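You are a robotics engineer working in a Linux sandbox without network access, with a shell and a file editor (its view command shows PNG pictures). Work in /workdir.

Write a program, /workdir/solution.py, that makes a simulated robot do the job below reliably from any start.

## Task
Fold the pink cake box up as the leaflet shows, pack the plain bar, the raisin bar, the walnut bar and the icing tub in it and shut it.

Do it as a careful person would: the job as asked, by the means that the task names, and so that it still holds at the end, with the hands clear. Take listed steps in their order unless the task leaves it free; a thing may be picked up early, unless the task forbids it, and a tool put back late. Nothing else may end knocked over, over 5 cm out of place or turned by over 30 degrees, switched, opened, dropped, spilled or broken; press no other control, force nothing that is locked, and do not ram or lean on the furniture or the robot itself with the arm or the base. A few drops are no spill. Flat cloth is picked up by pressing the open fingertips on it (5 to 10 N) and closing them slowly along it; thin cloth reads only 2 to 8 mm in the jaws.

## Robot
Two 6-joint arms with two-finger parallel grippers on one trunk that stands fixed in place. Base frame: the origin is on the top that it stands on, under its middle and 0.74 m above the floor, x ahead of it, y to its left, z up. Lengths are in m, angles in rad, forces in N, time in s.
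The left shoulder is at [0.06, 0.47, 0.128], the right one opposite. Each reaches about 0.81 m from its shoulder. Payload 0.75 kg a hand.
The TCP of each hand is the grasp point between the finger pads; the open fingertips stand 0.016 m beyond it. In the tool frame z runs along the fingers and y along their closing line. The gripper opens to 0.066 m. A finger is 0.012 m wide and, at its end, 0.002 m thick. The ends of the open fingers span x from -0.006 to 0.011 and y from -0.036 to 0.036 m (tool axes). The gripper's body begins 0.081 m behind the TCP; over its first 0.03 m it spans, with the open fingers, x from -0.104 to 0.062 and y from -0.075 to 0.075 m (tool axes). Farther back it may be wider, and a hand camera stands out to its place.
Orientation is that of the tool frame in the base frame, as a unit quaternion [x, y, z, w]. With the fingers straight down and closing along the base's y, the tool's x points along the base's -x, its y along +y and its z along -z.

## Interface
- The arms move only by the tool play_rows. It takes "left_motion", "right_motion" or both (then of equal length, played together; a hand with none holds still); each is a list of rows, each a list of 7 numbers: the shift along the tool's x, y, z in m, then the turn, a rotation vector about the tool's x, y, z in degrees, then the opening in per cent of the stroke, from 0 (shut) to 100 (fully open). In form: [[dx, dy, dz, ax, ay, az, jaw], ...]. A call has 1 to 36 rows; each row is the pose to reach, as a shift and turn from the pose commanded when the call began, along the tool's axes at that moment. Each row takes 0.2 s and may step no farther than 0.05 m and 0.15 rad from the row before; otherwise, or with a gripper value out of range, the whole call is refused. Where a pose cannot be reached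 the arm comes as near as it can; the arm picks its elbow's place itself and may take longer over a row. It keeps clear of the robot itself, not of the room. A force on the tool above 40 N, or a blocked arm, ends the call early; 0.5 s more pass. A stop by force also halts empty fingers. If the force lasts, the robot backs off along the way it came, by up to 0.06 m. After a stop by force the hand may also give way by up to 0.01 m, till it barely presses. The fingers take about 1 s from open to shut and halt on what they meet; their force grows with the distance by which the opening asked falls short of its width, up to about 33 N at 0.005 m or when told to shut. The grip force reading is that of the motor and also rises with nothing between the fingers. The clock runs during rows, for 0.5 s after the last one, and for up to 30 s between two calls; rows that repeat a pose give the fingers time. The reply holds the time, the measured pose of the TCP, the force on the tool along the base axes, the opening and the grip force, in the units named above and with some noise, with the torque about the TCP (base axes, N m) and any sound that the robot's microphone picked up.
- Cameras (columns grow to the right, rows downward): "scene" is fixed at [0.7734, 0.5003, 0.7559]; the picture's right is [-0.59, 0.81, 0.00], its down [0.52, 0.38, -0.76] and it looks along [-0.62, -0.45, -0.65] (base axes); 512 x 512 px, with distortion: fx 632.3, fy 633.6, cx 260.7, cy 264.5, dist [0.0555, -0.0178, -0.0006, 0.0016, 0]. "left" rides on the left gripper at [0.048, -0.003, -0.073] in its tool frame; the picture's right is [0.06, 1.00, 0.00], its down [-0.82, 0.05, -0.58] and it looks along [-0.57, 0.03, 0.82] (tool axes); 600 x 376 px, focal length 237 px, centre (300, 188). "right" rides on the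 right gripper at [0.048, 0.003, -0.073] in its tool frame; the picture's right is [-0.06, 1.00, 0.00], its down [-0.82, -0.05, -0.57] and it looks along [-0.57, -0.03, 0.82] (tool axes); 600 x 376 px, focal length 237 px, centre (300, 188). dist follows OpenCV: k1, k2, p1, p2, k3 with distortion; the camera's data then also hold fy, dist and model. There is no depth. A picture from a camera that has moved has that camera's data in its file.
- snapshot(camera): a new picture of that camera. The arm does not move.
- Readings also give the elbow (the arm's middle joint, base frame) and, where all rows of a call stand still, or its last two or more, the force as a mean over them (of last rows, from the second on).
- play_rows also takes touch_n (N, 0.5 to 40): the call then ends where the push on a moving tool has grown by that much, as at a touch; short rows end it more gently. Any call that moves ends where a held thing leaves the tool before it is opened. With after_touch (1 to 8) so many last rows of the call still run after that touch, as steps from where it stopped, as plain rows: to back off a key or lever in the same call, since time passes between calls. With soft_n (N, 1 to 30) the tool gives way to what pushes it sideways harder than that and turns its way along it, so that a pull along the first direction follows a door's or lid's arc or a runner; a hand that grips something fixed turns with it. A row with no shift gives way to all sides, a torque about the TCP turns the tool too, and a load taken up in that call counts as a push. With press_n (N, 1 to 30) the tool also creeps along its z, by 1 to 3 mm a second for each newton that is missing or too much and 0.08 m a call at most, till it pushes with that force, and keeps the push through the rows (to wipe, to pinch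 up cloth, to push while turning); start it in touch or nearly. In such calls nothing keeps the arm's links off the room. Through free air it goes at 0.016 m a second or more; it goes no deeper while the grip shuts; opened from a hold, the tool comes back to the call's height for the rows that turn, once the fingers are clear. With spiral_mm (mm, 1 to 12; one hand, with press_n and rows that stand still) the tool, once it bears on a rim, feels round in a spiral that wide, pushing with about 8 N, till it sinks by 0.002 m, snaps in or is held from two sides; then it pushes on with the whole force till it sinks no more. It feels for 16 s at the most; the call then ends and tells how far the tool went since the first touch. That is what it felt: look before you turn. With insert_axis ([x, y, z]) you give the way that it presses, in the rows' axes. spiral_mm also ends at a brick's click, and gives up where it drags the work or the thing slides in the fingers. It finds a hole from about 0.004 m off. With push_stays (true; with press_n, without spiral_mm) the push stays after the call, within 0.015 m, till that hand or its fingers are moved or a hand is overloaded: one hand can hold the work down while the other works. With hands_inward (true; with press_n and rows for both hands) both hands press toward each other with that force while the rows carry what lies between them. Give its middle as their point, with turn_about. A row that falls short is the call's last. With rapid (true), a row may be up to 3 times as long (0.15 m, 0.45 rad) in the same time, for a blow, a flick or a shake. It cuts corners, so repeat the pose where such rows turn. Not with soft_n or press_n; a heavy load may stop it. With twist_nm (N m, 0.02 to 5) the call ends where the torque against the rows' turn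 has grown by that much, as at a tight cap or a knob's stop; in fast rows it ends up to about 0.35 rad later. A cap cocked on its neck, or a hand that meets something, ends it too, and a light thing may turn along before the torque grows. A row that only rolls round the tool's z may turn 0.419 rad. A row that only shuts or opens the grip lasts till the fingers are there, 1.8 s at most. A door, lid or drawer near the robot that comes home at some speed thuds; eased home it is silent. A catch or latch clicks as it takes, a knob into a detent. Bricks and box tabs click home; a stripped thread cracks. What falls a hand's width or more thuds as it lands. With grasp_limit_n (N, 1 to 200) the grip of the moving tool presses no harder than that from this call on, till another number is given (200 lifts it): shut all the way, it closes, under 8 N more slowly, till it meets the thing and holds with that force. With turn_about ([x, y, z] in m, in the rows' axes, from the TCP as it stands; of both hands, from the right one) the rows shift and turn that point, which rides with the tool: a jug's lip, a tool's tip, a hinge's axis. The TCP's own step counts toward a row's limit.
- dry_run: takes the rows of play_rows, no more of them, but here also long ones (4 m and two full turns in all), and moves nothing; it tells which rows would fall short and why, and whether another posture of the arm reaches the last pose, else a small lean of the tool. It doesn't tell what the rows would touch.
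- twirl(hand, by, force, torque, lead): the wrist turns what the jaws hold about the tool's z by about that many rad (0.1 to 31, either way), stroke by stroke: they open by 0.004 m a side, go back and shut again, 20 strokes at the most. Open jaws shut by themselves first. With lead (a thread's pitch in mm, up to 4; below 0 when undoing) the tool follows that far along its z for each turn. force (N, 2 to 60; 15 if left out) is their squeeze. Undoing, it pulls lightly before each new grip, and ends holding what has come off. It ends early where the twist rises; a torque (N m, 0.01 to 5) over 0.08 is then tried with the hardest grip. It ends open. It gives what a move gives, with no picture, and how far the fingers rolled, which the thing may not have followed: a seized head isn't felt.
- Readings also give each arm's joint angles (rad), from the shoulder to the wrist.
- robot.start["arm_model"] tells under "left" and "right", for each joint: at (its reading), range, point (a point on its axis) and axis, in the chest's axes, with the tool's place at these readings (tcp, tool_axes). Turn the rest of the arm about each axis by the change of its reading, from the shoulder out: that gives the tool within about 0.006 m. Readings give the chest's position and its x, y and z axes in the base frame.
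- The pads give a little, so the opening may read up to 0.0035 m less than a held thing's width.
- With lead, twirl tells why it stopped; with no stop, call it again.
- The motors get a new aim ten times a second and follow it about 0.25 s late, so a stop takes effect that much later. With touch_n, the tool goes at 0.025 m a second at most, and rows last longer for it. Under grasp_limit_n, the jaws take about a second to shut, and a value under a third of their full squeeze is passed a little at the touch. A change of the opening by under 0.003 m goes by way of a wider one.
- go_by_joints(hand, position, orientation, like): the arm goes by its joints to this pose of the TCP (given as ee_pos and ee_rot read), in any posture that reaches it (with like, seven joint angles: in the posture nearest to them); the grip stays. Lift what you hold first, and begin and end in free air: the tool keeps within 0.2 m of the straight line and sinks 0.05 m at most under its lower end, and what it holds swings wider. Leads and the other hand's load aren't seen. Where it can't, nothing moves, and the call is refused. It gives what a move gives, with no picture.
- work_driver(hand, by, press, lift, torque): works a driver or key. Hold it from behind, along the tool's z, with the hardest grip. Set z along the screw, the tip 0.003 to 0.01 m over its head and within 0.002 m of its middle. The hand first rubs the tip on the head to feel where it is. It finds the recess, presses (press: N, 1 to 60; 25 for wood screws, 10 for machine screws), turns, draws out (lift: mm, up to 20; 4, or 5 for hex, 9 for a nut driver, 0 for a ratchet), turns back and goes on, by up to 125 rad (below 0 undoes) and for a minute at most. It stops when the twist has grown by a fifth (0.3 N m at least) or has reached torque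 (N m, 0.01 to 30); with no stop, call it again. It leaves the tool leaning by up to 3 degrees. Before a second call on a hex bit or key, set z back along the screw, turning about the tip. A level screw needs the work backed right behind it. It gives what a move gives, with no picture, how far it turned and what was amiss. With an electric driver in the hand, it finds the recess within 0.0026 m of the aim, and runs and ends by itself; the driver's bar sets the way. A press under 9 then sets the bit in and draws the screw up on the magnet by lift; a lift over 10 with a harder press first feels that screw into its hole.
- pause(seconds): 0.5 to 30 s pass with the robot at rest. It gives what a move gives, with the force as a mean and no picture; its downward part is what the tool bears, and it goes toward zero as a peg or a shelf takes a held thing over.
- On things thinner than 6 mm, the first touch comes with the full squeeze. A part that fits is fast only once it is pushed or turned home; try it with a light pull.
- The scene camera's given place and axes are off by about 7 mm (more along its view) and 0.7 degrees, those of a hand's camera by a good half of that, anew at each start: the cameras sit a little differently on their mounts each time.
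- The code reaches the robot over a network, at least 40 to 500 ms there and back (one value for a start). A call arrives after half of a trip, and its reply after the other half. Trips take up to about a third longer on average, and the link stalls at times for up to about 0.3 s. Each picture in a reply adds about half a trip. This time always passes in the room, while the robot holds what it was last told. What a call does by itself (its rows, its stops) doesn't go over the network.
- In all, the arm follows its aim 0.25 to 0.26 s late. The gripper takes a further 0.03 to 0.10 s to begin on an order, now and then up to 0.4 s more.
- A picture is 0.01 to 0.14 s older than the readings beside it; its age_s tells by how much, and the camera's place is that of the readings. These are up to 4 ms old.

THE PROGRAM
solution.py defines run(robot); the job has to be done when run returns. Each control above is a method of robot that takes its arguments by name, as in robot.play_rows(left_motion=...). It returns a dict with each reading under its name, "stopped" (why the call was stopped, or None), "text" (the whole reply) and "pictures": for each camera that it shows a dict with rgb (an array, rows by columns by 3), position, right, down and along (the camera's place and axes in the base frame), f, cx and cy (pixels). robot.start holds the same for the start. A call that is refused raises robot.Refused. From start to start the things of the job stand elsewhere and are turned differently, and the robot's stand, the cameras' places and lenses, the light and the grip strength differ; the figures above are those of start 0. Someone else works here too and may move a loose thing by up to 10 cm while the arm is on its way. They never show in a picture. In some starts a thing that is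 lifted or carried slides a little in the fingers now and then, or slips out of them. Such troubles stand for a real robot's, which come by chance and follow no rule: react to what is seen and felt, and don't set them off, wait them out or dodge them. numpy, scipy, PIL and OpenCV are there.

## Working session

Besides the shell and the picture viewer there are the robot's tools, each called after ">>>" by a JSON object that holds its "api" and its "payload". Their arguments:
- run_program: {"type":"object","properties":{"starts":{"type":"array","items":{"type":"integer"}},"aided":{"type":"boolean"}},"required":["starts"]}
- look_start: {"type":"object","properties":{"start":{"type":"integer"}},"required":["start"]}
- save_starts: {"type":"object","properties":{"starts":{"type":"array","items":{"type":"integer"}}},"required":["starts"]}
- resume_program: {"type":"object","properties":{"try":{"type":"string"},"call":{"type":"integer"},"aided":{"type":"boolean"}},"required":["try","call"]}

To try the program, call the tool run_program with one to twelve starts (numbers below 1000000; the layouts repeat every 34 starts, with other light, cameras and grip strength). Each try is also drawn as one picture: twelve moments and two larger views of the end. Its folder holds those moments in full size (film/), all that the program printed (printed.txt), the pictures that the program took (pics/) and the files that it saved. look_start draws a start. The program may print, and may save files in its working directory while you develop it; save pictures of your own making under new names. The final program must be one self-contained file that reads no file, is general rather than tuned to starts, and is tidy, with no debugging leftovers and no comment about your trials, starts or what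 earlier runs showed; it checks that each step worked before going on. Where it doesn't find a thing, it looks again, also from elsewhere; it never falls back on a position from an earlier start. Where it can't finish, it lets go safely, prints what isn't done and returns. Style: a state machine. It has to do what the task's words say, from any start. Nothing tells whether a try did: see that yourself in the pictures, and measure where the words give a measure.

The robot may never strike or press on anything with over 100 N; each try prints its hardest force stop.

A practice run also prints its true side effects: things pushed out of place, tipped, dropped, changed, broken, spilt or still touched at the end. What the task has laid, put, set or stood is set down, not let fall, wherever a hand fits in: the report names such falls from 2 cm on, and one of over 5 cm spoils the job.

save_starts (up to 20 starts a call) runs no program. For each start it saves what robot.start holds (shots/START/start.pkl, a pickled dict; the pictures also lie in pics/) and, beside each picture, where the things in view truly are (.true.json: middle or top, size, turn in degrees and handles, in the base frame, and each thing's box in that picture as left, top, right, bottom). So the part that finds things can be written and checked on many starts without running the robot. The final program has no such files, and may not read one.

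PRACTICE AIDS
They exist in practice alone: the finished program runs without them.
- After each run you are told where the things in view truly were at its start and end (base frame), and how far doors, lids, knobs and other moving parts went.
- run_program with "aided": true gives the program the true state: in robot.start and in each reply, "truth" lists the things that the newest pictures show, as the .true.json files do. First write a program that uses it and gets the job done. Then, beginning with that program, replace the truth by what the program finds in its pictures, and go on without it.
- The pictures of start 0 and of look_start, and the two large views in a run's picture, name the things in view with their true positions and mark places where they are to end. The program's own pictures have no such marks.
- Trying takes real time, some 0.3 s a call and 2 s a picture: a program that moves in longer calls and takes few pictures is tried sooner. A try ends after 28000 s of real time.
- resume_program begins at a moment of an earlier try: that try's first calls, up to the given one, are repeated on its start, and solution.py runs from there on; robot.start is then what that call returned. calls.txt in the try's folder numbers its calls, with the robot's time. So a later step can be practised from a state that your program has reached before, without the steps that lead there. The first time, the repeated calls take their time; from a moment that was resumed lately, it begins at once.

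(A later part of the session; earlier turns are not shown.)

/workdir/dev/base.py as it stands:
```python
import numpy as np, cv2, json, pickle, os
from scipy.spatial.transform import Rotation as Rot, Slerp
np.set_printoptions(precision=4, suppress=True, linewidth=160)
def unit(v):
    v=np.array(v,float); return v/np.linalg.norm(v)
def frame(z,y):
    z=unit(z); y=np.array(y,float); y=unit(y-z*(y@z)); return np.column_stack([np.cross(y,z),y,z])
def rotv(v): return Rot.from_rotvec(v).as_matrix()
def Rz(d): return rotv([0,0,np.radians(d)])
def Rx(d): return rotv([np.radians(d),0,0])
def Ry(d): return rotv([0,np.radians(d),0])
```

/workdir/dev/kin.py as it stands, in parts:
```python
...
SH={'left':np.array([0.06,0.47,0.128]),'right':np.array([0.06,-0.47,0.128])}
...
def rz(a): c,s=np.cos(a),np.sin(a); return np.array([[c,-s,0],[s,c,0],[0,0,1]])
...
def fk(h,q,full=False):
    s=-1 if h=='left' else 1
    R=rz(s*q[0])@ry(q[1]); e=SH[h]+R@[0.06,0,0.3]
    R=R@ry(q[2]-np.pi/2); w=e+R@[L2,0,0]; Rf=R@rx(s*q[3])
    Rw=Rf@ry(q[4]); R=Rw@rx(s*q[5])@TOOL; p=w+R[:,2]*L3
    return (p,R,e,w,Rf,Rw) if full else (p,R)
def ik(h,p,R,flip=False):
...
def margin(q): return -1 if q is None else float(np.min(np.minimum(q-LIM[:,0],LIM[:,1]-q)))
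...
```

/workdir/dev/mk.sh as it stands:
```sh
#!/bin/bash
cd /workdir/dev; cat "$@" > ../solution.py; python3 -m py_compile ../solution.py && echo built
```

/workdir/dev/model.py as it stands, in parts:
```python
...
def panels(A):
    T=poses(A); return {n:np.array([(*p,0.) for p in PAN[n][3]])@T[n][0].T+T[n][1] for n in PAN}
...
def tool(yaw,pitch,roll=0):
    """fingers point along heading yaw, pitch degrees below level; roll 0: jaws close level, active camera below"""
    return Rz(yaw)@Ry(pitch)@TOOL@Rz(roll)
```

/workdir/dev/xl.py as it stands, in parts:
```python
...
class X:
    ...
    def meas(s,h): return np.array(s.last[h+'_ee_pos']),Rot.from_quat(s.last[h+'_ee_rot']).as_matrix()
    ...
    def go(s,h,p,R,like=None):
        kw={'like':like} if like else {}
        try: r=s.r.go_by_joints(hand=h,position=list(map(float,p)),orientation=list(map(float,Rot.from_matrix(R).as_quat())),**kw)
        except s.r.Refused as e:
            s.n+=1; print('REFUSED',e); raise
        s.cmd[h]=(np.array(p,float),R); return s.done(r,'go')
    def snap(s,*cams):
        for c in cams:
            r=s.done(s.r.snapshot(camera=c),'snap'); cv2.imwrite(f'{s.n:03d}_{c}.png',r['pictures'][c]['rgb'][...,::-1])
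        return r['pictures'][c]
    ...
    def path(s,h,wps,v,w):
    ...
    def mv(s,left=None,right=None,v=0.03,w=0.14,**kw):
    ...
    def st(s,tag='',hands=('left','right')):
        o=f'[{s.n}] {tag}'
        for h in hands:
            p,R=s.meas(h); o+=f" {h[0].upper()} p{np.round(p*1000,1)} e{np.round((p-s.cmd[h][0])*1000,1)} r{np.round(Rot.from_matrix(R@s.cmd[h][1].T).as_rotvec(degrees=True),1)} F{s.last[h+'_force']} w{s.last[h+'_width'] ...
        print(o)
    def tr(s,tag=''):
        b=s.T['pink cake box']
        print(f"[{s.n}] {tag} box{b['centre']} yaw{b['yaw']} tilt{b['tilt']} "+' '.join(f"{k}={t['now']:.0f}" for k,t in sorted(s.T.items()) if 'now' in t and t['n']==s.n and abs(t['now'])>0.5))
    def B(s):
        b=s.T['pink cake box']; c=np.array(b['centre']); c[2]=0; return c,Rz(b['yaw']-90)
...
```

>>> {"api": "resume_program", "payload": {"try": "012_start18", "call": 9, "aided": true}}

```text
start 18: the program ran to its end; ended at 35 s after 21 calls; force stops 0; side effects: cake box is still touched; picture: runs/013_start18/film.png
truly, at the start (base frame, m): pink cake box middle [0.25, -0.026, 0.001], turned 84.0 degrees; plain bar middle [0.277, 0.312, 0.02], turned 93.0 degrees; pink cake box inside top [0.246, -0.026, 0.002], turned 84.0 degrees; raisin bar middle [0.205, 0.324, 0.02], turned 85.0 degrees; walnut bar middle [0.133, 0.312, 0.02], turned 94.0 degrees; icing tub middle [0.064, 0.317, 0.021], turned 90.0 degrees; small cutting board middle [0.172, 0.317, 0.005], turned 90.0 degrees; pink cake box right inner wall middle [0.268, 0.158, 0.001], turned to 0.0 degrees (shut 90.0, open 0.0); pink cake box right wall top middle [0.265, 0.128, 0.001], turned to 0.0 degrees (shut 90.0, open 0.0); pink cake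 box left inner wall middle [0.231, -0.211, 0.001], turned to 0.0 degrees (shut 90.0, open 0.0); pink cake box left front ear middle [0.325, -0.155, 0.001], turned to -0.0 degrees (shut 90.0, open 0.0); pink cake box right outer wall middle [0.262, 0.097, 0.001], turned to 0.0 degrees (shut 90.0, open 0.0); pink cake box left wall top middle [0.234, -0.181, 0.001], turned to 0.0 degrees (shut 90.0, open 0.0); pink cake box right front ear middle [0.349, 0.085, 0.001], turned to -0.0 degrees (shut 90.0, open 0.0); pink cake box right back ear middle [0.174, 0.102, 0.001], turned to 0.0 degrees (shut 90.0, open 0.0); pink cake box left outer wall middle [0.237, -0.15, 0.001], turned to 0.0 degrees (shut 90.0, open 0.0)
truly, at the end (base frame, m): pink cake box middle [0.252, -0.027, 0.001], turned 84.0 degrees; plain bar middle [0.277, 0.312, 0.02], turned 93.0 degrees; pink cake box inside top [0.248, -0.026, 0.002], turned 84.0 degrees; raisin bar middle [0.205, 0.324, 0.02], turned 85.0 degrees; walnut bar middle [0.133, 0.312, 0.02], turned 94.0 degrees; icing tub middle [0.064, 0.317, 0.021], turned 90.0 degrees; pink cake box left inner wall middle [0.234, -0.212, 0.001], turned to 0.0 degrees (shut 90.0, open 0.0); pink cake box left wall top middle [0.237, -0.181, 0.001], turned to -0.0 degrees (shut 90.0, open 0.0); pink cake box left outer wall middle [0.24, -0.151, 0.001], turned to 0.0 degrees (shut 90.0, open 0.0); pink cake box front wall middle [0.34, -0.035, 0.001], turned to 0.1 degrees (shut 90.0, open 0.0); pink cake box back wall middle [0.162, -0.018, 0.001], turned to -0.0 degrees (shut 90.0, open 0.0); pink cake box right outer wall middle [0.264, 0.097, 0.001], turned to 0.0 degrees (shut 90.0, open 0.0); pink cake box left back ear middle [0.152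, -0.138, 0.001], turned to 0.0 degrees (shut 90.0, open 0.0); pink cake box left front ear middle [0.328, -0.155, 0.001], turned to 0.0 degrees (shut 90.0, open 0.0); pink cake box right front ear middle [0.351, 0.085, 0.001], turned to 0.0 degrees (shut 90.0, open 0.0); pink cake box right wall top middle [0.267, 0.128, 0.001], turned to -0.0 degrees (shut 90.0, open 0.0)
truly, parts that move: pink cake box right inner wall turns from 90 (shut) to 0 (open) degrees: 0 at the start, 0 to 0 on the way, -0 at the end; pink cake box right wall top turns from 90 (shut) to 0 (open) degrees: 0 at the start, 0 to 0 on the way, -0 at the end; pink cake box left inner wall turns from 90 (shut) to 0 (open) degrees: 0 at the start, 0 to 0 on the way, 0 at the end; pink cake box left front ear turns from 90 (shut) to 0 (open) degrees: -0 at the start, -0 to -0 on the way, 0 at the end; pink cake box right outer wall turns from 90 (shut) to 0 (open) degrees: 0 at the start, 0 to 0 on the way, 0 at the end; pink cake box left wall top turns from 90 (shut) to 0 (open) degrees: 0 at the start, 0 to 0 on the way, -0 at the end; pink cake box right front ear turns from 90 (shut) to 0 (open) degrees: -0 at the start, -0 to -0 on the way, 0 at the end; pink cake box right back ear turns from 90 (shut) to 0 (open) degrees: 0 at the start, 0 to 0 on the way, 0 at the end
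[10]  R p[ 228.4 -233.8   28.6] e[-0.4 -0.4 -2. ] r[-0.2  0.  -0. ] F[1.1, 0.6, -1.8] w65.9
[11] 0 R p[ 227.1 -229.1   30. ] e[-2.4 -2.7 -0.6] r[-0.1 -0.1 -0.1] F[-2.4, -2.3, 0.5] w66.0
[11]  box[0.251, -0.029, 0.001] yaw84.0 tilt0 
[12] 1 R p[ 227.8 -221.9   30.3] e[-2.5 -2.4 -0.3] r[-0.2 -0.1  0.1] F[-1.8, -2.1, 0.6] w66.0
[12]  box[0.251, -0.029, 0.001] yaw84.0 tilt0 
[13] 2 R p[ 229.2 -215.1   31.4] e[-1.8 -2.6  0.8] r[-0.2 -0.1 -0.1] F[-1.7, -1.4, -0.6] w66.0
[13]  box[0.251, -0.029, 0.001] yaw84.0 tilt0 
[14] 3 R p[ 230.2 -208.8   30.4] e[-1.5 -3.2 -0.2] r[-0.1 -0.1 -0.1] F[-1.9, -3.8, 3.1] w66.0
[14]  box[0.252, -0.027, 0.001] yaw84.0 tilt0 
, 0.224, 0.018]
right_force: [-1.9, -3.8, 3.1]
right_torque: [-0.08, 0.11, 0.05]
right_width: 0.066
right_grip_force: 0.0
right_joint angles: [0.834, -0.086, 0.0, 2.489, 0.632, 0.431, 0.412]
right_elbow: [0.0842, -0.4439, 0.4342]
right joints allow a turn about the tool's z of: [2.618, -3.491]
chest position: [0.0001, -0.0001, 0.1281]
chest axes: [[1.0, 0.0, 0.0], [0.0, 1.0, 0.0], [0.0, 0.0, 1.0]]
[16] 1,4 R p[ 230.1 -207.1   31.9] e[-1.7 -2.5 -2.7] r[-0.4  0.1 -0.2] F[-0.4, -1.5, -1.6] w66.0
[17]  box[0.252, -0.027, 0.001] yaw84.0 tilt0 
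[18] 2,8 R p[ 229.5 -206.8   34.2] e[-2.4 -3.2 -4.4] r[-0.8  0.2 -0.2] F[-0.3, 0.6, -2.4] w66.0
[19]  box[0.252, -0.027, 0.001] yaw84.0 tilt0 
[20] 3,13 R p[ 229.7 -205.9   38. ] e[-2.3 -3.3 -5.6] r[-0.8  0.2 -0.1] F[-0.1, -0.6, -3.3] w66.0
[21]  box[0.252, -0.027, 0.001] yaw84.0 tilt0 
[22] 5,20 R p[ 230.  -204.5   45.3] e[-2.2 -3.9 -5.3] r[-0.8  0.2 -0.1] F[0.1, 0.3, -3.6] w66.0
[23]  box[0.252, -0.027, 0.001] yaw84.0 tilt0 
[24] 8,30 R p[ 230.5 -200.4   55.1] e[-2.1 -2.8 -5.5] r[-0.7  0.3 -0.2] F[-0.2, -0.1, -2.8] w66.0
[25]  box[0.252, -0.027, 0.001] yaw84.0 tilt0 
[26] 12,40 R p[ 230.7 -196.6   64. ] e[-2.3 -3.  -6.6] r[-0.8  0.3 -0.2] F[1.0, -0.1, -2.0] w66.0
[27]  box[0.252, -0.027, 0.001] yaw84.0 tilt0 
[28] 2,40 R p[ 231.7 -201.7   69.8] e[-0.2  1.9 -0.8] r[-0.2 -0.2  0.1] F[1.8, 2.2, -1.6] w66.0
[29]  box[0.252, -0.027, 0.001] yaw84.0 tilt0 
[30]  L p[254.6  -0.9  15.8] e[ 0.9 -2.9 16.6] r[-1.2  0.  -0.1] F[-0.3, -0.8, 0.1] w66.2 R p[ 231.7 -201.7   69.8] e[-0.2  1.9 -0.8] r[-0.2 -0.2  0.1] F[1.8, 2.2, -1.6] w66.0
```

```bash
cd /workdir/dev && cat > e10.py <<'E'
import sys; sys.path.insert(0,'/workdir/dev')
from xl import *
from model import tool,ik
def run(robot):
    x=X(robot,('012_start18',9)); c,B=x.B(); x.st(); x.cmd['left']=x.meas('left')
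    dn=lambda h:[float(v) for v in x.cmd[h][1].T@[0,0,-1]]
    r=x.mv(left=[(None,)]*10,press_n=12,insert_axis=dn('left'),push_stays=True); x.st('',['left']); print(r['text'][-200:])
    x.mv(right=[(x.cmd['right'][0]+[0,0,0.001],)])
    for k in range(4):
        r=x.mv(right=[(x.cmd['right'][0]+B@[0,0.008,0],)],v=0.0007,press_n=2,insert_axis=dn('right')); x.st(f'{k}',['right']); x.tr()
    x.snap('right');x.st('',['left'])
    p0=x.cmd['right'][0]
    for d,z in ((1,4),(2,8),(3,13),(5,20),(8,30),(12,40),(2,40)):
        x.mv(right=[(p0+B@[0,d/1000,z/1000],)],v=0.003); x.st(f'{d},{z}',['right']); x.snap('right'); x.tr()
    x.snap('scene'); x.st('',['left'])
E
./mk.sh e10.py
```

```text
built
```

>>> {"api": "resume_program", "payload": {"try": "012_start18", "call": 9, "aided": true}}

```text
start 18: the program ran to its end; ended at 39 s after 22 calls; force stops 0; side effects: cake box is still touched; picture: runs/014_start18/film.png
truly, at the start (base frame, m): pink cake box middle [0.25, -0.026, 0.001], turned 84.0 degrees; plain bar middle [0.277, 0.312, 0.02], turned 93.0 degrees; pink cake box inside top [0.246, -0.026, 0.002], turned 84.0 degrees; raisin bar middle [0.205, 0.324, 0.02], turned 85.0 degrees; walnut bar middle [0.133, 0.312, 0.02], turned 94.0 degrees; icing tub middle [0.064, 0.317, 0.021], turned 90.0 degrees; small cutting board middle [0.172, 0.317, 0.005], turned 90.0 degrees; pink cake box right inner wall middle [0.268, 0.158, 0.001], turned to 0.0 degrees (shut 90.0, open 0.0); pink cake box right wall top middle [0.265, 0.128, 0.001], turned to 0.0 degrees (shut 90.0, open 0.0); pink cake box left inner wall middle [0.231, -0.211, 0.001], turned to 0.0 degrees (shut 90.0, open 0.0); pink cake box left front ear middle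 [0.325, -0.155, 0.001], turned to -0.0 degrees (shut 90.0, open 0.0); pink cake box right outer wall middle [0.262, 0.097, 0.001], turned to 0.0 degrees (shut 90.0, open 0.0); pink cake box left wall top middle [0.234, -0.181, 0.001], turned to 0.0 degrees (shut 90.0, open 0.0); pink cake box right front ear middle [0.349, 0.085, 0.001], turned to -0.0 degrees (shut 90.0, open 0.0); pink cake box right back ear middle [0.174, 0.102, 0.001], turned to 0.0 degrees (shut 90.0, open 0.0); pink cake box left outer wall middle [0.237, -0.15, 0.001], turned to 0.0 degrees (shut 90.0, open 0.0)
truly, at the end (base frame, m): pink cake box middle [0.257, -0.026, 0.001], turned 85.0 degrees; plain bar middle [0.277, 0.312, 0.02], turned 93.0 degrees; pink cake box inside top [0.253, -0.026, 0.002], turned 85.0 degrees; raisin bar middle [0.205, 0.324, 0.02], turned 85.0 degrees; walnut bar middle [0.133, 0.312, 0.02], turned 94.0 degrees; icing tub middle [0.064, 0.317, 0.021], turned 90.0 degrees; pink cake box left inner wall middle [0.24, -0.21, 0.007], turned to 13.8 degrees (shut 90.0, open 0.0); pink cake box left wall top middle [0.243, -0.181, 0.001], turned to -0.6 degrees (shut 90.0, open 0.0); pink cake box front wall middle [0.346, -0.034, 0.001], turned to 0.1 degrees (shut 90.0, open 0.0); pink cake box left outer wall middle [0.246, -0.15, 0.001], turned to 0.0 degrees (shut 90.0, open 0.0); pink cake box back wall middle [0.168, -0.018, 0.001], turned to 0.0 degrees (shut 90.0, open 0.0); pink cake box right outer wall middle [0.268, 0.098, 0.001], turned to 0.2 degrees (shut 90.0, open 0.0); pink cake box left back ear middle [0.158, -0.138, 0.001], turned to 0.1 degrees (shut 90.0, open 0.0); pink cake box right front ear middle [0.355, 0.086, 0.001], turned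 to 0.0 degrees (shut 90.0, open 0.0); pink cake box left front ear middle [0.333, -0.154, 0.001], turned to 0.0 degrees (shut 90.0, open 0.0); pink cake box right wall top middle [0.271, 0.128, 0.001], turned to -0.0 degrees (shut 90.0, open 0.0)
truly, parts that move: pink cake box right inner wall turns from 90 (shut) to 0 (open) degrees: 0 at the start, 0 to 0 on the way, 0 at the end; pink cake box right wall top turns from 90 (shut) to 0 (open) degrees: 0 at the start, 0 to 0 on the way, -0 at the end; pink cake box left inner wall turns from 90 (shut) to 0 (open) degrees: 0 at the start, 0 to 37.5 on the way, 13.8 at the end; pink cake box left front ear turns from 90 (shut) to 0 (open) degrees: -0 at the start, -0 to -0 on the way, 0 at the end; pink cake box right outer wall turns from 90 (shut) to 0 (open) degrees: 0 at the start, 0 to 0.2 on the way, 0.2 at the end; pink cake box left wall top turns from 90 (shut) to 0 (open) degrees: 0 at the start, -0.6 to 10.8 on the way, -0.6 at the end; pink cake box right front ear turns from 90 (shut) to 0 (open) degrees: -0 at the start, -0 to -0 on the way, 0 at the end; pink cake box right back ear turns from 90 (shut) to 0 (open) degrees: 0 at the start, 0 to 0 on the way, 0 at the end
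[9]  L p[254.4  -0.8  15.5] e[ 0.7 -2.8 16.3] r[-1.2 -0.1  0.1] F[-1.8, 1.4, 3.0] w66.1 R p[ 228.7 -233.3   28.7] e[-0.1  0.1  0.1] r[-0.1 -0.1 -0.1] F[-1.3, -1.9, 4.9] w65.9
[10]  L p[255.5  -5.5  15.5] e[ 1.1 -4.7  0. ] r[-1.4 -0.2 -0.2] F[-1.5, 3.1, 12.8] w66.2
.0736, -0.4565, 0.4319]
left joints allow a turn about the tool's z of: [1.571, -4.363]
chest position: [0.0001, -0.0001, 0.1281]
chest axes: [[1.0, 0.0, 0.0001], [0.0, 1.0, 0.0], [-0.0001, 0.0, 1.0]]
[12] 0 R p[ 226.9 -229.3   28.5] e[-2.7 -3.9 -1.1] r[-0.1  0.1 -0.2] F[-8.0, -14.5, 16.1] w66.0
[12]  box[0.253, -0.033, 0.001] yaw85.0 tilt0 
[13] 1 R p[ 228.6 -221.6   29.9] e[-1.9 -4.1  0.3] r[-0.3  0.1 -0.3] F[-2.1, -4.0, -0.8] w66.0
[13]  box[0.253, -0.033, 0.001] yaw85.0 tilt0 
[14] 2 R p[ 230.4 -221.2   29.6] e[ -0.9 -11.7   0. ] r[-1.3  0.4 -0.8] F[-3.0, -13.3, 0.1] w66.0
[14]  box[0.253, -0.033, 0.001] yaw85.0 tilt0 
[15] 3 R p[ 233.1 -215.1   29.1] e[  1.  -13.5  -0.5] r[-1.3  0.2 -0.7] F[-2.5, -14.6, 2.5] w66.0
[15]  box[0.256, -0.027, 0.001] yaw85.0 tilt0 
[16]  L p[258.7  -3.8  15.3] e[ 4.3 -3.  -0.2] r[-1.2 -0.2  0.2] F[-1.3, 7.6, 10.7] w66.2
[17] 1,4 R p[ 233.5 -214.9   30.1] e[  1.3 -14.3  -3.5] r[-1.8  0.6 -0.7] F[-1.3, -13.0, -1.8] w66.0
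[18]  box[0.256, -0.027, 0.001] yaw85.0 tilt0 Lin=1
[19] 2,8 R p[ 233.9 -215.    32. ] e[  1.5 -15.4  -5.6] r[-2.1  0.6 -0.7] F[-0.5, -13.1, -2.8] w66.0
[20]  box[0.256, -0.027, 0.001] yaw85.0 tilt0 Lin=2 Ltop=1
[21] 3,13 R p[ 234.2 -214.5   35.8] e[  1.7 -15.9  -6.8] r[-2.2  0.8 -0.7] F[-1.8, -13.5, -1.6] w66.0
[22]  box[0.256, -0.027, 0.001] yaw85.0 tilt0 Lin=4 Ltop=3
[23] 5,20 R p[ 234.6 -212.7   43.4] e[  1.9 -16.1  -6.2] r[-2.2  0.8 -0.8] F[-1.3, -14.7, 0.9] w66.0
[24]  box[0.256, -0.026, 0.001] yaw85.0 tilt0 Lin=9 Ltop=6
[25] 8,30 R p[ 235.4 -207.9   55.3] e[  2.4 -14.3  -4.3] r[-1.8  0.4 -0.9] F[-3.7, -16.1, 5.0] w66.0
[26]  box[0.257, -0.026, 0.001] yaw85.0 tilt0 Lin=18 Ltop=11
[27] 12,40 R p[ 236.6 -197.4   69.8] e[ 3.2 -7.8  0.2] r[-0.8 -0.1 -0.9] F[-1.1, -7.8, 5.3] w66.0
[28]  box[0.257, -0.026, 0.001] yaw85.0 tilt0 Lin=38 Ltop=10
[29] 2,40 R p[ 232.2 -197.9   73.3] e[-0.2  1.7  3.7] r[-0.2 -0.2 -0.1] F[1.7, 3.2, -0.7] w66.0
[30]  box[0.257, -0.026, 0.001] yaw85.0 tilt0 Lin=14 Ltop=-1
[31]  L p[259.8  -3.5  15.2] e[ 5.4 -2.7 -0.3] r[-1.2 -0.3  0.5] F[-0.1, 3.9, 10.8] w66.2
```

```bash
cd /workdir
cd dev; cat > e11.py <<'E'
import sys; sys.path.insert(0,'/workdir/dev')
from xl import *
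from model import tool,ik,margin
def run(robot):
    x=X(robot); c,B=x.B(); rng=np.random.default_rng(int(c[0]*1000))
    for h,s in(('right',1),('left',-1)):
        n=0; first=True
        while n<22:
            R=tool(s*rng.uniform(30,125),rng.uniform(40,90),rng.choice([0,0,90,-90,180])+rng.uniform(-20,20))
            p=np.array([rng.uniform(0.17,0.3),c[1]-s*rng.uniform(-0.03,0.15),rng.uniform(0.07,0.13)])
            q=ik(h,p,R)
            if margin(q) <0.25 or q[4]<0.3: continue
            if (p+R@[-0.115,0,-0.1])[2]<0.06 or np.hypot(*(p+R@[-0.115,0,-0.11])[:2])<0.12: continue
            d=rng.normal(size=3); d=unit(d)*0.015; d[2]=np.clip(d[2],-0.01,1)
            try: x.go(h,p+d,R@rotv(rng.normal(size=3)*0.06),like=[float(v) for v in np.insert(q,2,0)])
            except robot.Refused: continue
            x.mv(**{h:[(p,R),(p,R),(p,R)]}); x.snap(h); n+=1
        x.go(h,np.array([0.3,-s*0.4,0.25]),tool(0,90,0))
    x.snap('scene')
E
./mk.sh e11.py
```

```text
built
```

>>> {"api": "run_program", "payload": {"starts": [1,2,5], "aided": true}}

```text
start 1: the program ran to its end; ended at 178 s after 135 calls; force stops 0; side effects: none; picture: runs/015_start1/film.png
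truly, at the start (base frame, m): pink cake box middle [0.206, -0.042, 0.001], turned 68.0 degrees; plain bar middle [0.257, 0.269, 0.02], turned 87.0 degrees; pink cake box inside top [0.202, -0.04, 0.002], turned 68.0 degrees; raisin bar middle [0.187, 0.289, 0.02], turned 79.0 degrees; walnut bar middle [0.114, 0.284, 0.02], turned 88.0 degrees; icing tub middle [0.046, 0.296, 0.021], turned 84.0 degrees; pink cake box left front ear middle [0.241, -0.186, 0.001], turned to -0.0 degrees (shut 90.0, open 0.0); small cutting board middle [0.153, 0.285, 0.005], turned 84.0 degrees; pink cake box left inner wall middle [0.135, -0.213, 0.001], turned to 0.0 degrees (shut 90.0, open 0.0); pink cake box left wall top middle [0.147, -0.185, 0.001], turned to 0.0 degrees (shut 90.0, open 0.0); pink cake box left outer wall middle [0.158, -0.157, 0.001], turned to 0.0 degrees (shut 90.0, open 0.0)
truly, at the end (base frame, m): pink cake box middle [0.206, -0.042, 0.001], turned 68.0 degrees; plain bar middle [0.257, 0.269, 0.02], turned 87.0 degrees; pink cake box inside top [0.202, -0.04, 0.002], turned 68.0 degrees; raisin bar middle [0.187, 0.289, 0.02], turned 79.0 degrees; walnut bar middle [0.114, 0.284, 0.02], turned 88.0 degrees; icing tub middle [0.046, 0.296, 0.021], turned 84.0 degrees; small cutting board middle [0.153, 0.285, 0.005], turned 84.0 degrees; pink cake box left front ear middle [0.241, -0.186, 0.001], turned to -0.0 degrees (shut 90.0, open 0.0); pink cake box left inner wall middle [0.135, -0.213, 0.001], turned to 0.0 degrees (shut 90.0, open 0.0); pink cake box left wall top middle [0.147, -0.185, 0.001], turned to 0.0 degrees (shut 90.0, open 0.0); pink cake box right inner wall middle [0.277, 0.13, 0.001], turned to 0.0 degrees (shut 90.0,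 open 0.0); pink cake box left outer wall middle [0.158, -0.157, 0.001], turned to 0.0 degrees (shut 90.0, open 0.0); pink cake box right wall top middle [0.265, 0.102, 0.001], turned to 0.0 degrees (shut 90.0, open 0.0); pink cake box front wall middle [0.288, -0.076, 0.001], turned to 0.0 degrees (shut 90.0, open 0.0); pink cake box right back ear middle [0.171, 0.103, 0.001], turned to 0.0 degrees (shut 90.0, open 0.0); pink cake box right outer wall middle [0.254, 0.074, 0.001], turned to 0.0 degrees (shut 90.0, open 0.0)
truly, parts that move: pink cake box left front ear turns from 90 (shut) to 0 (open) degrees: -0 at the start, -0 to -0 on the way, -0 at the end; pink cake box left inner wall turns from 90 (shut) to 0 (open) degrees: 0 at the start, 0 to 0 on the way, 0 at the end; pink cake box left wall top turns from 90 (shut) to 0 (open) degrees: 0 at the start, 0 to 0 on the way, 0 at the end; pink cake box left outer wall turns from 90 (shut) to 0 (open) degrees: 0 at the start, 0 to 0 on the way, 0 at the end; pink cake box front wall turns from 90 (shut) to 0 (open) degrees: 0 at the start, 0 to 0 on the way, 0 at the end; pink cake box right front ear turns from 90 (shut) to 0 (open) degrees: -0 at the start, -0 to -0 on the way, -0 at the end; pink cake box right outer wall turns from 90 (shut) to 0 (open) degrees: 0 at the start, 0 to 0 on the way, 0 at the end; pink cake box right wall top turns from 90 (shut) to 0 (open) degrees: 0 at the start, 0 to 0 on the way, 0 at the end

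start 2: the program ran to its end; ended at 163 s after 135 calls; force stops 0; side effects: none; picture: runs/015_start2/film.png
truly, at the start (base frame, m): pink cake box middle [0.237, -0.065, 0.001], turned 86.0 degrees; plain bar middle [0.228, 0.25, 0.02], turned 87.0 degrees; pink cake box inside top [0.233, -0.064, 0.002], turned 86.0 degrees; raisin bar middle [0.158, 0.269, 0.02], turned 79.0 degrees; walnut bar middle [0.085, 0.265, 0.02], turned 88.0 degrees; icing tub middle [0.017, 0.277, 0.021], turned 84.0 degrees; pink cake box left inner wall middle [0.223, -0.25, 0.001], turned to 0.0 degrees (shut 90.0, open 0.0); small cutting board middle [0.124, 0.266, 0.005], turned 84.0 degrees; pink cake box left front ear middle [0.316, -0.191, 0.001], turned to -0.0 degrees (shut 90.0, open 0.0); pink cake box left wall top middle [0.226, -0.219, 0.001], turned to 0.0 degrees (shut 90.0, open 0.0); pink cake box left outer wall middle [0.228, -0.189, 0.001], turned to 0.0 degrees (shut 90.0, open 0.0); pink cake box right inner wall middle [0.252, 0.121, 0.001], turned to 0.0 degrees (shut 90.0, open 0.0); pink cake box right wall top middle [0.249, 0.09, 0.001], turned to 0.0 degrees (shut 90.0, open 0.0); pink cake box left back ear middle [0.14, -0.178, 0.001], turned to 0.0 degrees (shut 90.0, open 0.0); pink cake box right outer wall middle [0.247, 0.06, 0.001], turned to 0.0 degrees (shut 90.0, open 0.0); pink cake box right front ear middle [0.334, 0.049, 0.001], turned to -0.0 degrees (shut 90.0, open 0.0)
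truly, at the end (base frame, m): pink cake box middle [0.237, -0.065, 0.001], turned 86.0 degrees; plain bar middle [0.228, 0.25, 0.02], turned 87.0 degrees; pink cake box inside top [0.233, -0.064, 0.002], turned 86.0 degrees; raisin bar middle [0.158, 0.269, 0.02], turned 79.0 degrees; walnut bar middle [0.085, 0.265, 0.02], turned 88.0 degrees; icing tub middle [0.017, 0.277, 0.021], turned 84.0 degrees; pink cake box left inner wall middle [0.223, -0.25, 0.001], turned to 0.0 degrees (shut 90.0, open 0.0); pink cake box left wall top middle [0.226, -0.219, 0.001], turned to 0.0 degrees (shut 90.0, open 0.0); pink cake box left front ear middle [0.316, -0.191, 0.001], turned to -0.0 degrees (shut 90.0, open 0.0); small cutting board middle [0.124, 0.266, 0.005], turned 84.0 degrees; pink cake box left outer wall middle [0.228, -0.189, 0.001], turned to 0.0 degrees (shut 90.0, open 0.0); pink cake box left back ear middle [0.14, -0.178, 0.001], turned to 0.0 degrees (shut 90.0, open 0.0); pink cake box right inner wall middle [0.252, 0.121, 0.001], turned to 0.0 degrees (shut 90.0, open 0.0); pink cake box right wall top middle [0.249, 0.09, 0.001], turned to 0.0 degrees (shut 90.0, open 0.0); pink cake box front wall middle [0.326, -0.071, 0.001], turned to 0.0 degrees (shut 90.0, open 0.0); pink cake box right outer wall middle [0.247, 0.06, 0.001], turned to 0.0 degrees (shut 90.0, open 0.0)
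truly, parts that move: pink cake box left inner wall turns from 90 (shut) to 0 (open) degrees: 0 at the start, 0 to 0 on the way, 0 at the end; pink cake box left front ear turns from 90 (shut) to 0 (open) degrees: -0 at the start, -0 to -0 on the way, -0 at the end; pink cake box left wall top turns from 90 (shut) to 0 (open) degrees: 0 at the start, 0 to 0 on the way, 0 at the end; pink cake box left outer wall turns from 90 (shut) to 0 (open) degrees: 0 at the start, 0 to 0 on the way, 0 at the end; pink cake box right inner wall turns from 90 (shut) to 0 (open) degrees: 0 at the start, 0 to 0 on the way, 0 at the end; pink cake box right wall top turns from 90 (shut) to 0 (open) degrees: 0 at the start, 0 to 0 on the way, 0 at the end; pink cake box left back ear turns from 90 (shut) to 0 (open) degrees: 0 at the start, 0 to 0 on the way, 0 at the end; pink cake box right outer wall turns from 90 (shut) to 0 (open) degrees: 0 at the start, 0 to 0 on the way, 0 at the end

start 5: the program ran to its end; ended at 220 s after 135 calls; force stops 0; side effects: none; picture: runs/015_start5/film.png
truly, at the start (base frame, m): pink cake box middle [0.189, -0.084, 0.001], turned 108.0 degrees; plain bar middle [0.208, 0.3, 0.02], turned 93.0 degrees; pink cake box inside top [0.185, -0.086, 0.002], turned 108.0 degrees; raisin bar middle [0.136, 0.312, 0.02], turned 85.0 degrees; walnut bar middle [0.064, 0.3, 0.02], turned 94.0 degrees; icing tub middle [-0.005, 0.306, 0.021], turned 90.0 degrees; pink cake box left inner wall middle [0.246, -0.261, 0.001], turned to 0.0 degrees (shut 90.0, open 0.0); pink cake box left wall top middle [0.237, -0.232, 0.001], turned to 0.0 degrees (shut 90.0, open 0.0); pink cake box left front ear middle [0.31, -0.172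, 0.001], turned to -0.0 degrees (shut 90.0, open 0.0); pink cake box left outer wall middle [0.227, -0.203, 0.001], turned to 0.0 degrees (shut 90.0, open 0.0); small cutting board middle [0.103, 0.305, 0.005], turned 90.0 degrees; pink cake box left back ear middle [0.142, -0.226, 0.001], turned to 0.0 degrees (shut 90.0, open 0.0)
truly, at the end (base frame, m): pink cake box middle [0.189, -0.084, 0.001], turned 108.0 degrees; plain bar middle [0.208, 0.3, 0.02], turned 93.0 degrees; pink cake box inside top [0.185, -0.086, 0.002], turned 108.0 degrees; raisin bar middle [0.136, 0.312, 0.02], turned 85.0 degrees; walnut bar middle [0.064, 0.3, 0.02], turned 94.0 degrees; icing tub middle [-0.005, 0.306, 0.021], turned 90.0 degrees; pink cake box left inner wall middle [0.246, -0.261, 0.001], turned to 0.0 degrees (shut 90.0, open 0.0); pink cake box left wall top middle [0.237, -0.232, 0.001], turned to 0.0 degrees (shut 90.0, open 0.0); small cutting board middle [0.103, 0.305, 0.005], turned 90.0 degrees; pink cake box left outer wall middle [0.227, -0.203, 0.001], turned to 0.0 degrees (shut 90.0, open 0.0); pink cake box left front ear middle [0.31, -0.172, 0.001], turned to -0.0 degrees (shut 90.0, open 0.0); pink cake box left back ear middle [0.142, -0.226, 0.001], turned to 0.0 degrees (shut 90.0, open 0.0); pink cake box left lid wing middle [0.051, -0.243, 0.001], turned to 0.0 degrees (shut 90.0, open 0.0); pink cake box front wall middle [0.274, -0.057, 0.001], turned to 0.0 degrees (shut 90.0, open 0.0); pink cake box right front ear middle [0.236, 0.057, 0.001], turned to -0.0 degrees (shut 90.0, open 0.0); pink cake box right inner wall middle [0.132, 0.092, 0.001], turned to 0.0 degrees (shut 90.0, open 0.0)
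truly, parts that move: pink cake box left inner wall turns from 90 (shut) to 0 (open) degrees: 0 at the start, 0 to 0 on the way, 0 at the end; pink cake box left wall top turns from 90 (shut) to 0 (open) degrees: 0 at the start, 0 to 0 on the way, 0 at the end; pink cake box left front ear turns from 90 (shut) to 0 (open) degrees: -0 at the start, -0 to -0 on the way, -0 at the end; pink cake box left outer wall turns from 90 (shut) to 0 (open) degrees: 0 at the start, 0 to 0 on the way, 0 at the end; pink cake box left back ear turns from 90 (shut) to 0 (open) degrees: 0 at the start, 0 to 0 on the way, 0 at the end; pink cake box front wall turns from 90 (shut) to 0 (open) degrees: 0 at the start, 0 to 0 on the way, 0 at the end; pink cake box back wall turns from 90 (shut) to 0 (open) degrees: -0 at the start, -0 to -0 on the way, -0 at the end; pink cake box right front ear turns from 90 (shut) to 0 (open) degrees: -0 at the start, -0 to -0 on the way, -0 at the end
```

```bash
cd /workdir/dev; cat > servo.py <<'E'
from kin import *
import glob
def jac(h,q):
    s=-1 if h=='left' else 1
    p,R,e,w,Rf,Rw=fk(h,q,True); R0=rz(s*q[0])
    ax=[np.array([0,0,s]),R0[:,1],R0[:,1],s*Rf[:,0],Rf[:,1],s*R[:,2]]; pt=[SH[h],SH[h],e,w,w,w]
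    return np.array([[*np.cross(a,p-o),*a] for a,o in zip(ax,pt)]).T
def grav(h,q):
    """unit gravity moments: upper arm, forearm, hand along z, hand along x"""
    p,R,e,w,Rf,Rw=fk(h,q,True); s=-1 if h=='left' else 1; R0=rz(s*q[0])
    ax=[np.array([0,0,s]),R0[:,1],R0[:,1],s*Rf[:,0],Rf[:,1],s*R[:,2]]
    G=np.zeros((6,4)); g=np.array([0,0,-1.])
    for k,(v,last) in enumerate(((e-SH[h],1),(w-e,2),(R[:,2],5),(R[:,0],5))):
        for j in range(last+1): G[j,k]=ax[j]@np.cross(v,g)
    return G
if __name__=='__main__':
  for t in sorted(glob.glob('/workdir/runs/015*')):
    L=pickle.load(open(t+'/log.pkl','rb'))
    for h in SH:
        D=[];prev=None
        for n,what,r,cmd,_ in L:
            if what=='snap': continue
            q=ik(h,np.array(r[h+'_ee_pos']),Rot.from_quat(r[h+'_ee_rot']).as_matrix()); qc=ik(h,*cmd[h])
            if what=='rows' and prev is not None and np.abs(qc-prev).max()>1e-3 and np.abs(qc-q).max()<.2:
                D.append((qc-q,jac(h,q).T@np.r_[r[h+'_force'],r[h+'_torque']],grav(h,q),np.sign(qc-prev)*(np.abs(qc-prev)>.01)))
            prev=qc
        dq,tau,G,sg=map(np.array,zip(*D)); print(t[-6:],h,len(D))
        for j in range(6):
            g=G[:,j][:,np.abs(G[:,j]).max(0)>1e-6]
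            A=np.c_[tau[:,j],g]; co=np.linalg.lstsq(A,dq[:,j],rcond=None)[0]
            print(f'  j{j} dq mean {dq[:,j].mean()*1000:.1f} sd {dq[:,j].std()*1000:.1f} mrad  tau sd {tau[:,j].std():.2f}  kp {-1/co[0]:.1f} g {np.round(co[1:]*1000,1)} res {np.std(A@co-dq[:,j])*1000:.1f}  fric {np.mean(-tau[:,j]*sg[:,j]):.2f}')
E
python3 servo.py | head -28
```

```text
start1 left 22
  j0 dq mean -0.9 sd 1.8 mrad  tau sd 0.29  kp 504.8 g [] res 1.7  fric 0.04
  j1 dq mean -20.8 sd 11.4 mrad  tau sd 0.34  kp -1810.7 g [-76.8 -47.5  10.2  -2.6] res 10.5  fric -0.01
  j2 dq mean -3.9 sd 8.3 mrad  tau sd 1.00  kp 141.6 g [-26.7   1.1   0.4] res 4.4  fric 0.97
  j3 dq mean 2.5 sd 4.0 mrad  tau sd 0.11  kp 393.6 g [-13.9   0.6] res 3.7  fric -0.00
  j4 dq mean -1.6 sd 5.2 mrad  tau sd 0.63  kp -352.8 g [-10.3  -1.7] res 4.4  fric -0.35
  j5 dq mean -1.9 sd 5.4 mrad  tau sd 0.03  kp -13.9 g [3.7] res 5.1  fric -0.01
start1 right 22
  j0 dq mean 1.3 sd 3.4 mrad  tau sd 0.20  kp -249.3 g [] res 3.3  fric 0.04
  j1 dq mean -10.8 sd 10.1 mrad  tau sd 0.35  kp 299.1 g [-155.4    5.4   14.9   -0.2] res 6.6  fric 0.04
  j2 dq mean -7.9 sd 6.5 mrad  tau sd 0.83  kp 147.9 g [-26.6  -1.3   0.9] res 3.3  fric 0.75
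  j3 dq mean -0.8 sd 5.1 mrad  tau sd 0.08  kp -126.7 g [-11.5   1.4] res 4.6  fric 0.01
  j4 dq mean -0.7 sd 4.4 mrad  tau sd 0.45  kp -242.7 g [-3.4 -0.4] res 4.1  fric -0.23
  j5 dq mean 0.9 sd 5.4 mrad  tau sd 0.03  kp -22.4 g [0.5] res 5.3  fric -0.01
start2 left 22
  j0 dq mean 0.1 sd 2.6 mrad  tau sd 0.27  kp -1259.2 g [] res 2.6  fric -0.06
  j1 dq mean -24.2 sd 13.0 mrad  tau sd 0.42  kp 279.3 g [-156.2   19.   -12.2    0.1] res 11.7  fric 0.05
  j2 dq mean -7.1 sd 9.9 mrad  tau sd 1.15  kp 138.2 g [-50.3   9.5   1.2] res 5.4  fric 1.06
  j3 dq mean 0.0 sd 4.3 mrad  tau sd 0.10  kp -104.2 g [-6.7  0.6] res 3.9  fric 0.01
  j4 dq mean -0.6 sd 6.4 mrad  tau sd 0.79  kp -273.5 g [-1.9 -2.6] res 5.3  fric -0.54
  j5 dq mean -0.9 sd 4.3 mrad  tau sd 0.02  kp -97.4 g [1.6] res 4.3  fric -0.01
start2 right 22
  j0 dq mean 0.3 sd 2.8 mrad  tau sd 0.24  kp 452.8 g [] res 2.8  fric 0.09
  j1 dq mean -14.5 sd 10.4 mrad  tau sd 0.41  kp 268.4 g [-24.3 -51.8   3.5  -1.4] res 10.2  fric 0.11
  j2 dq mean -6.9 sd 9.2 mrad  tau sd 1.02  kp 121.5 g [-35.4  -1.2  -3.7] res 3.6  fric 0.96
  j3 dq mean 0.8 sd 4.1 mrad  tau sd 0.15  kp 100.9 g [-3.8  0.7] res 3.5  fric 0.01
  j4 dq mean -0.9 sd 5.0 mrad  tau sd 0.52  kp -192.2 g [-4.5  0.5] res 3.6  fric -0.34
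  j5 dq mean -0.8 sd 4.6 mrad  tau sd 0.03  kp -31.4 g [0.5] res 4.5  fric -0.01
```

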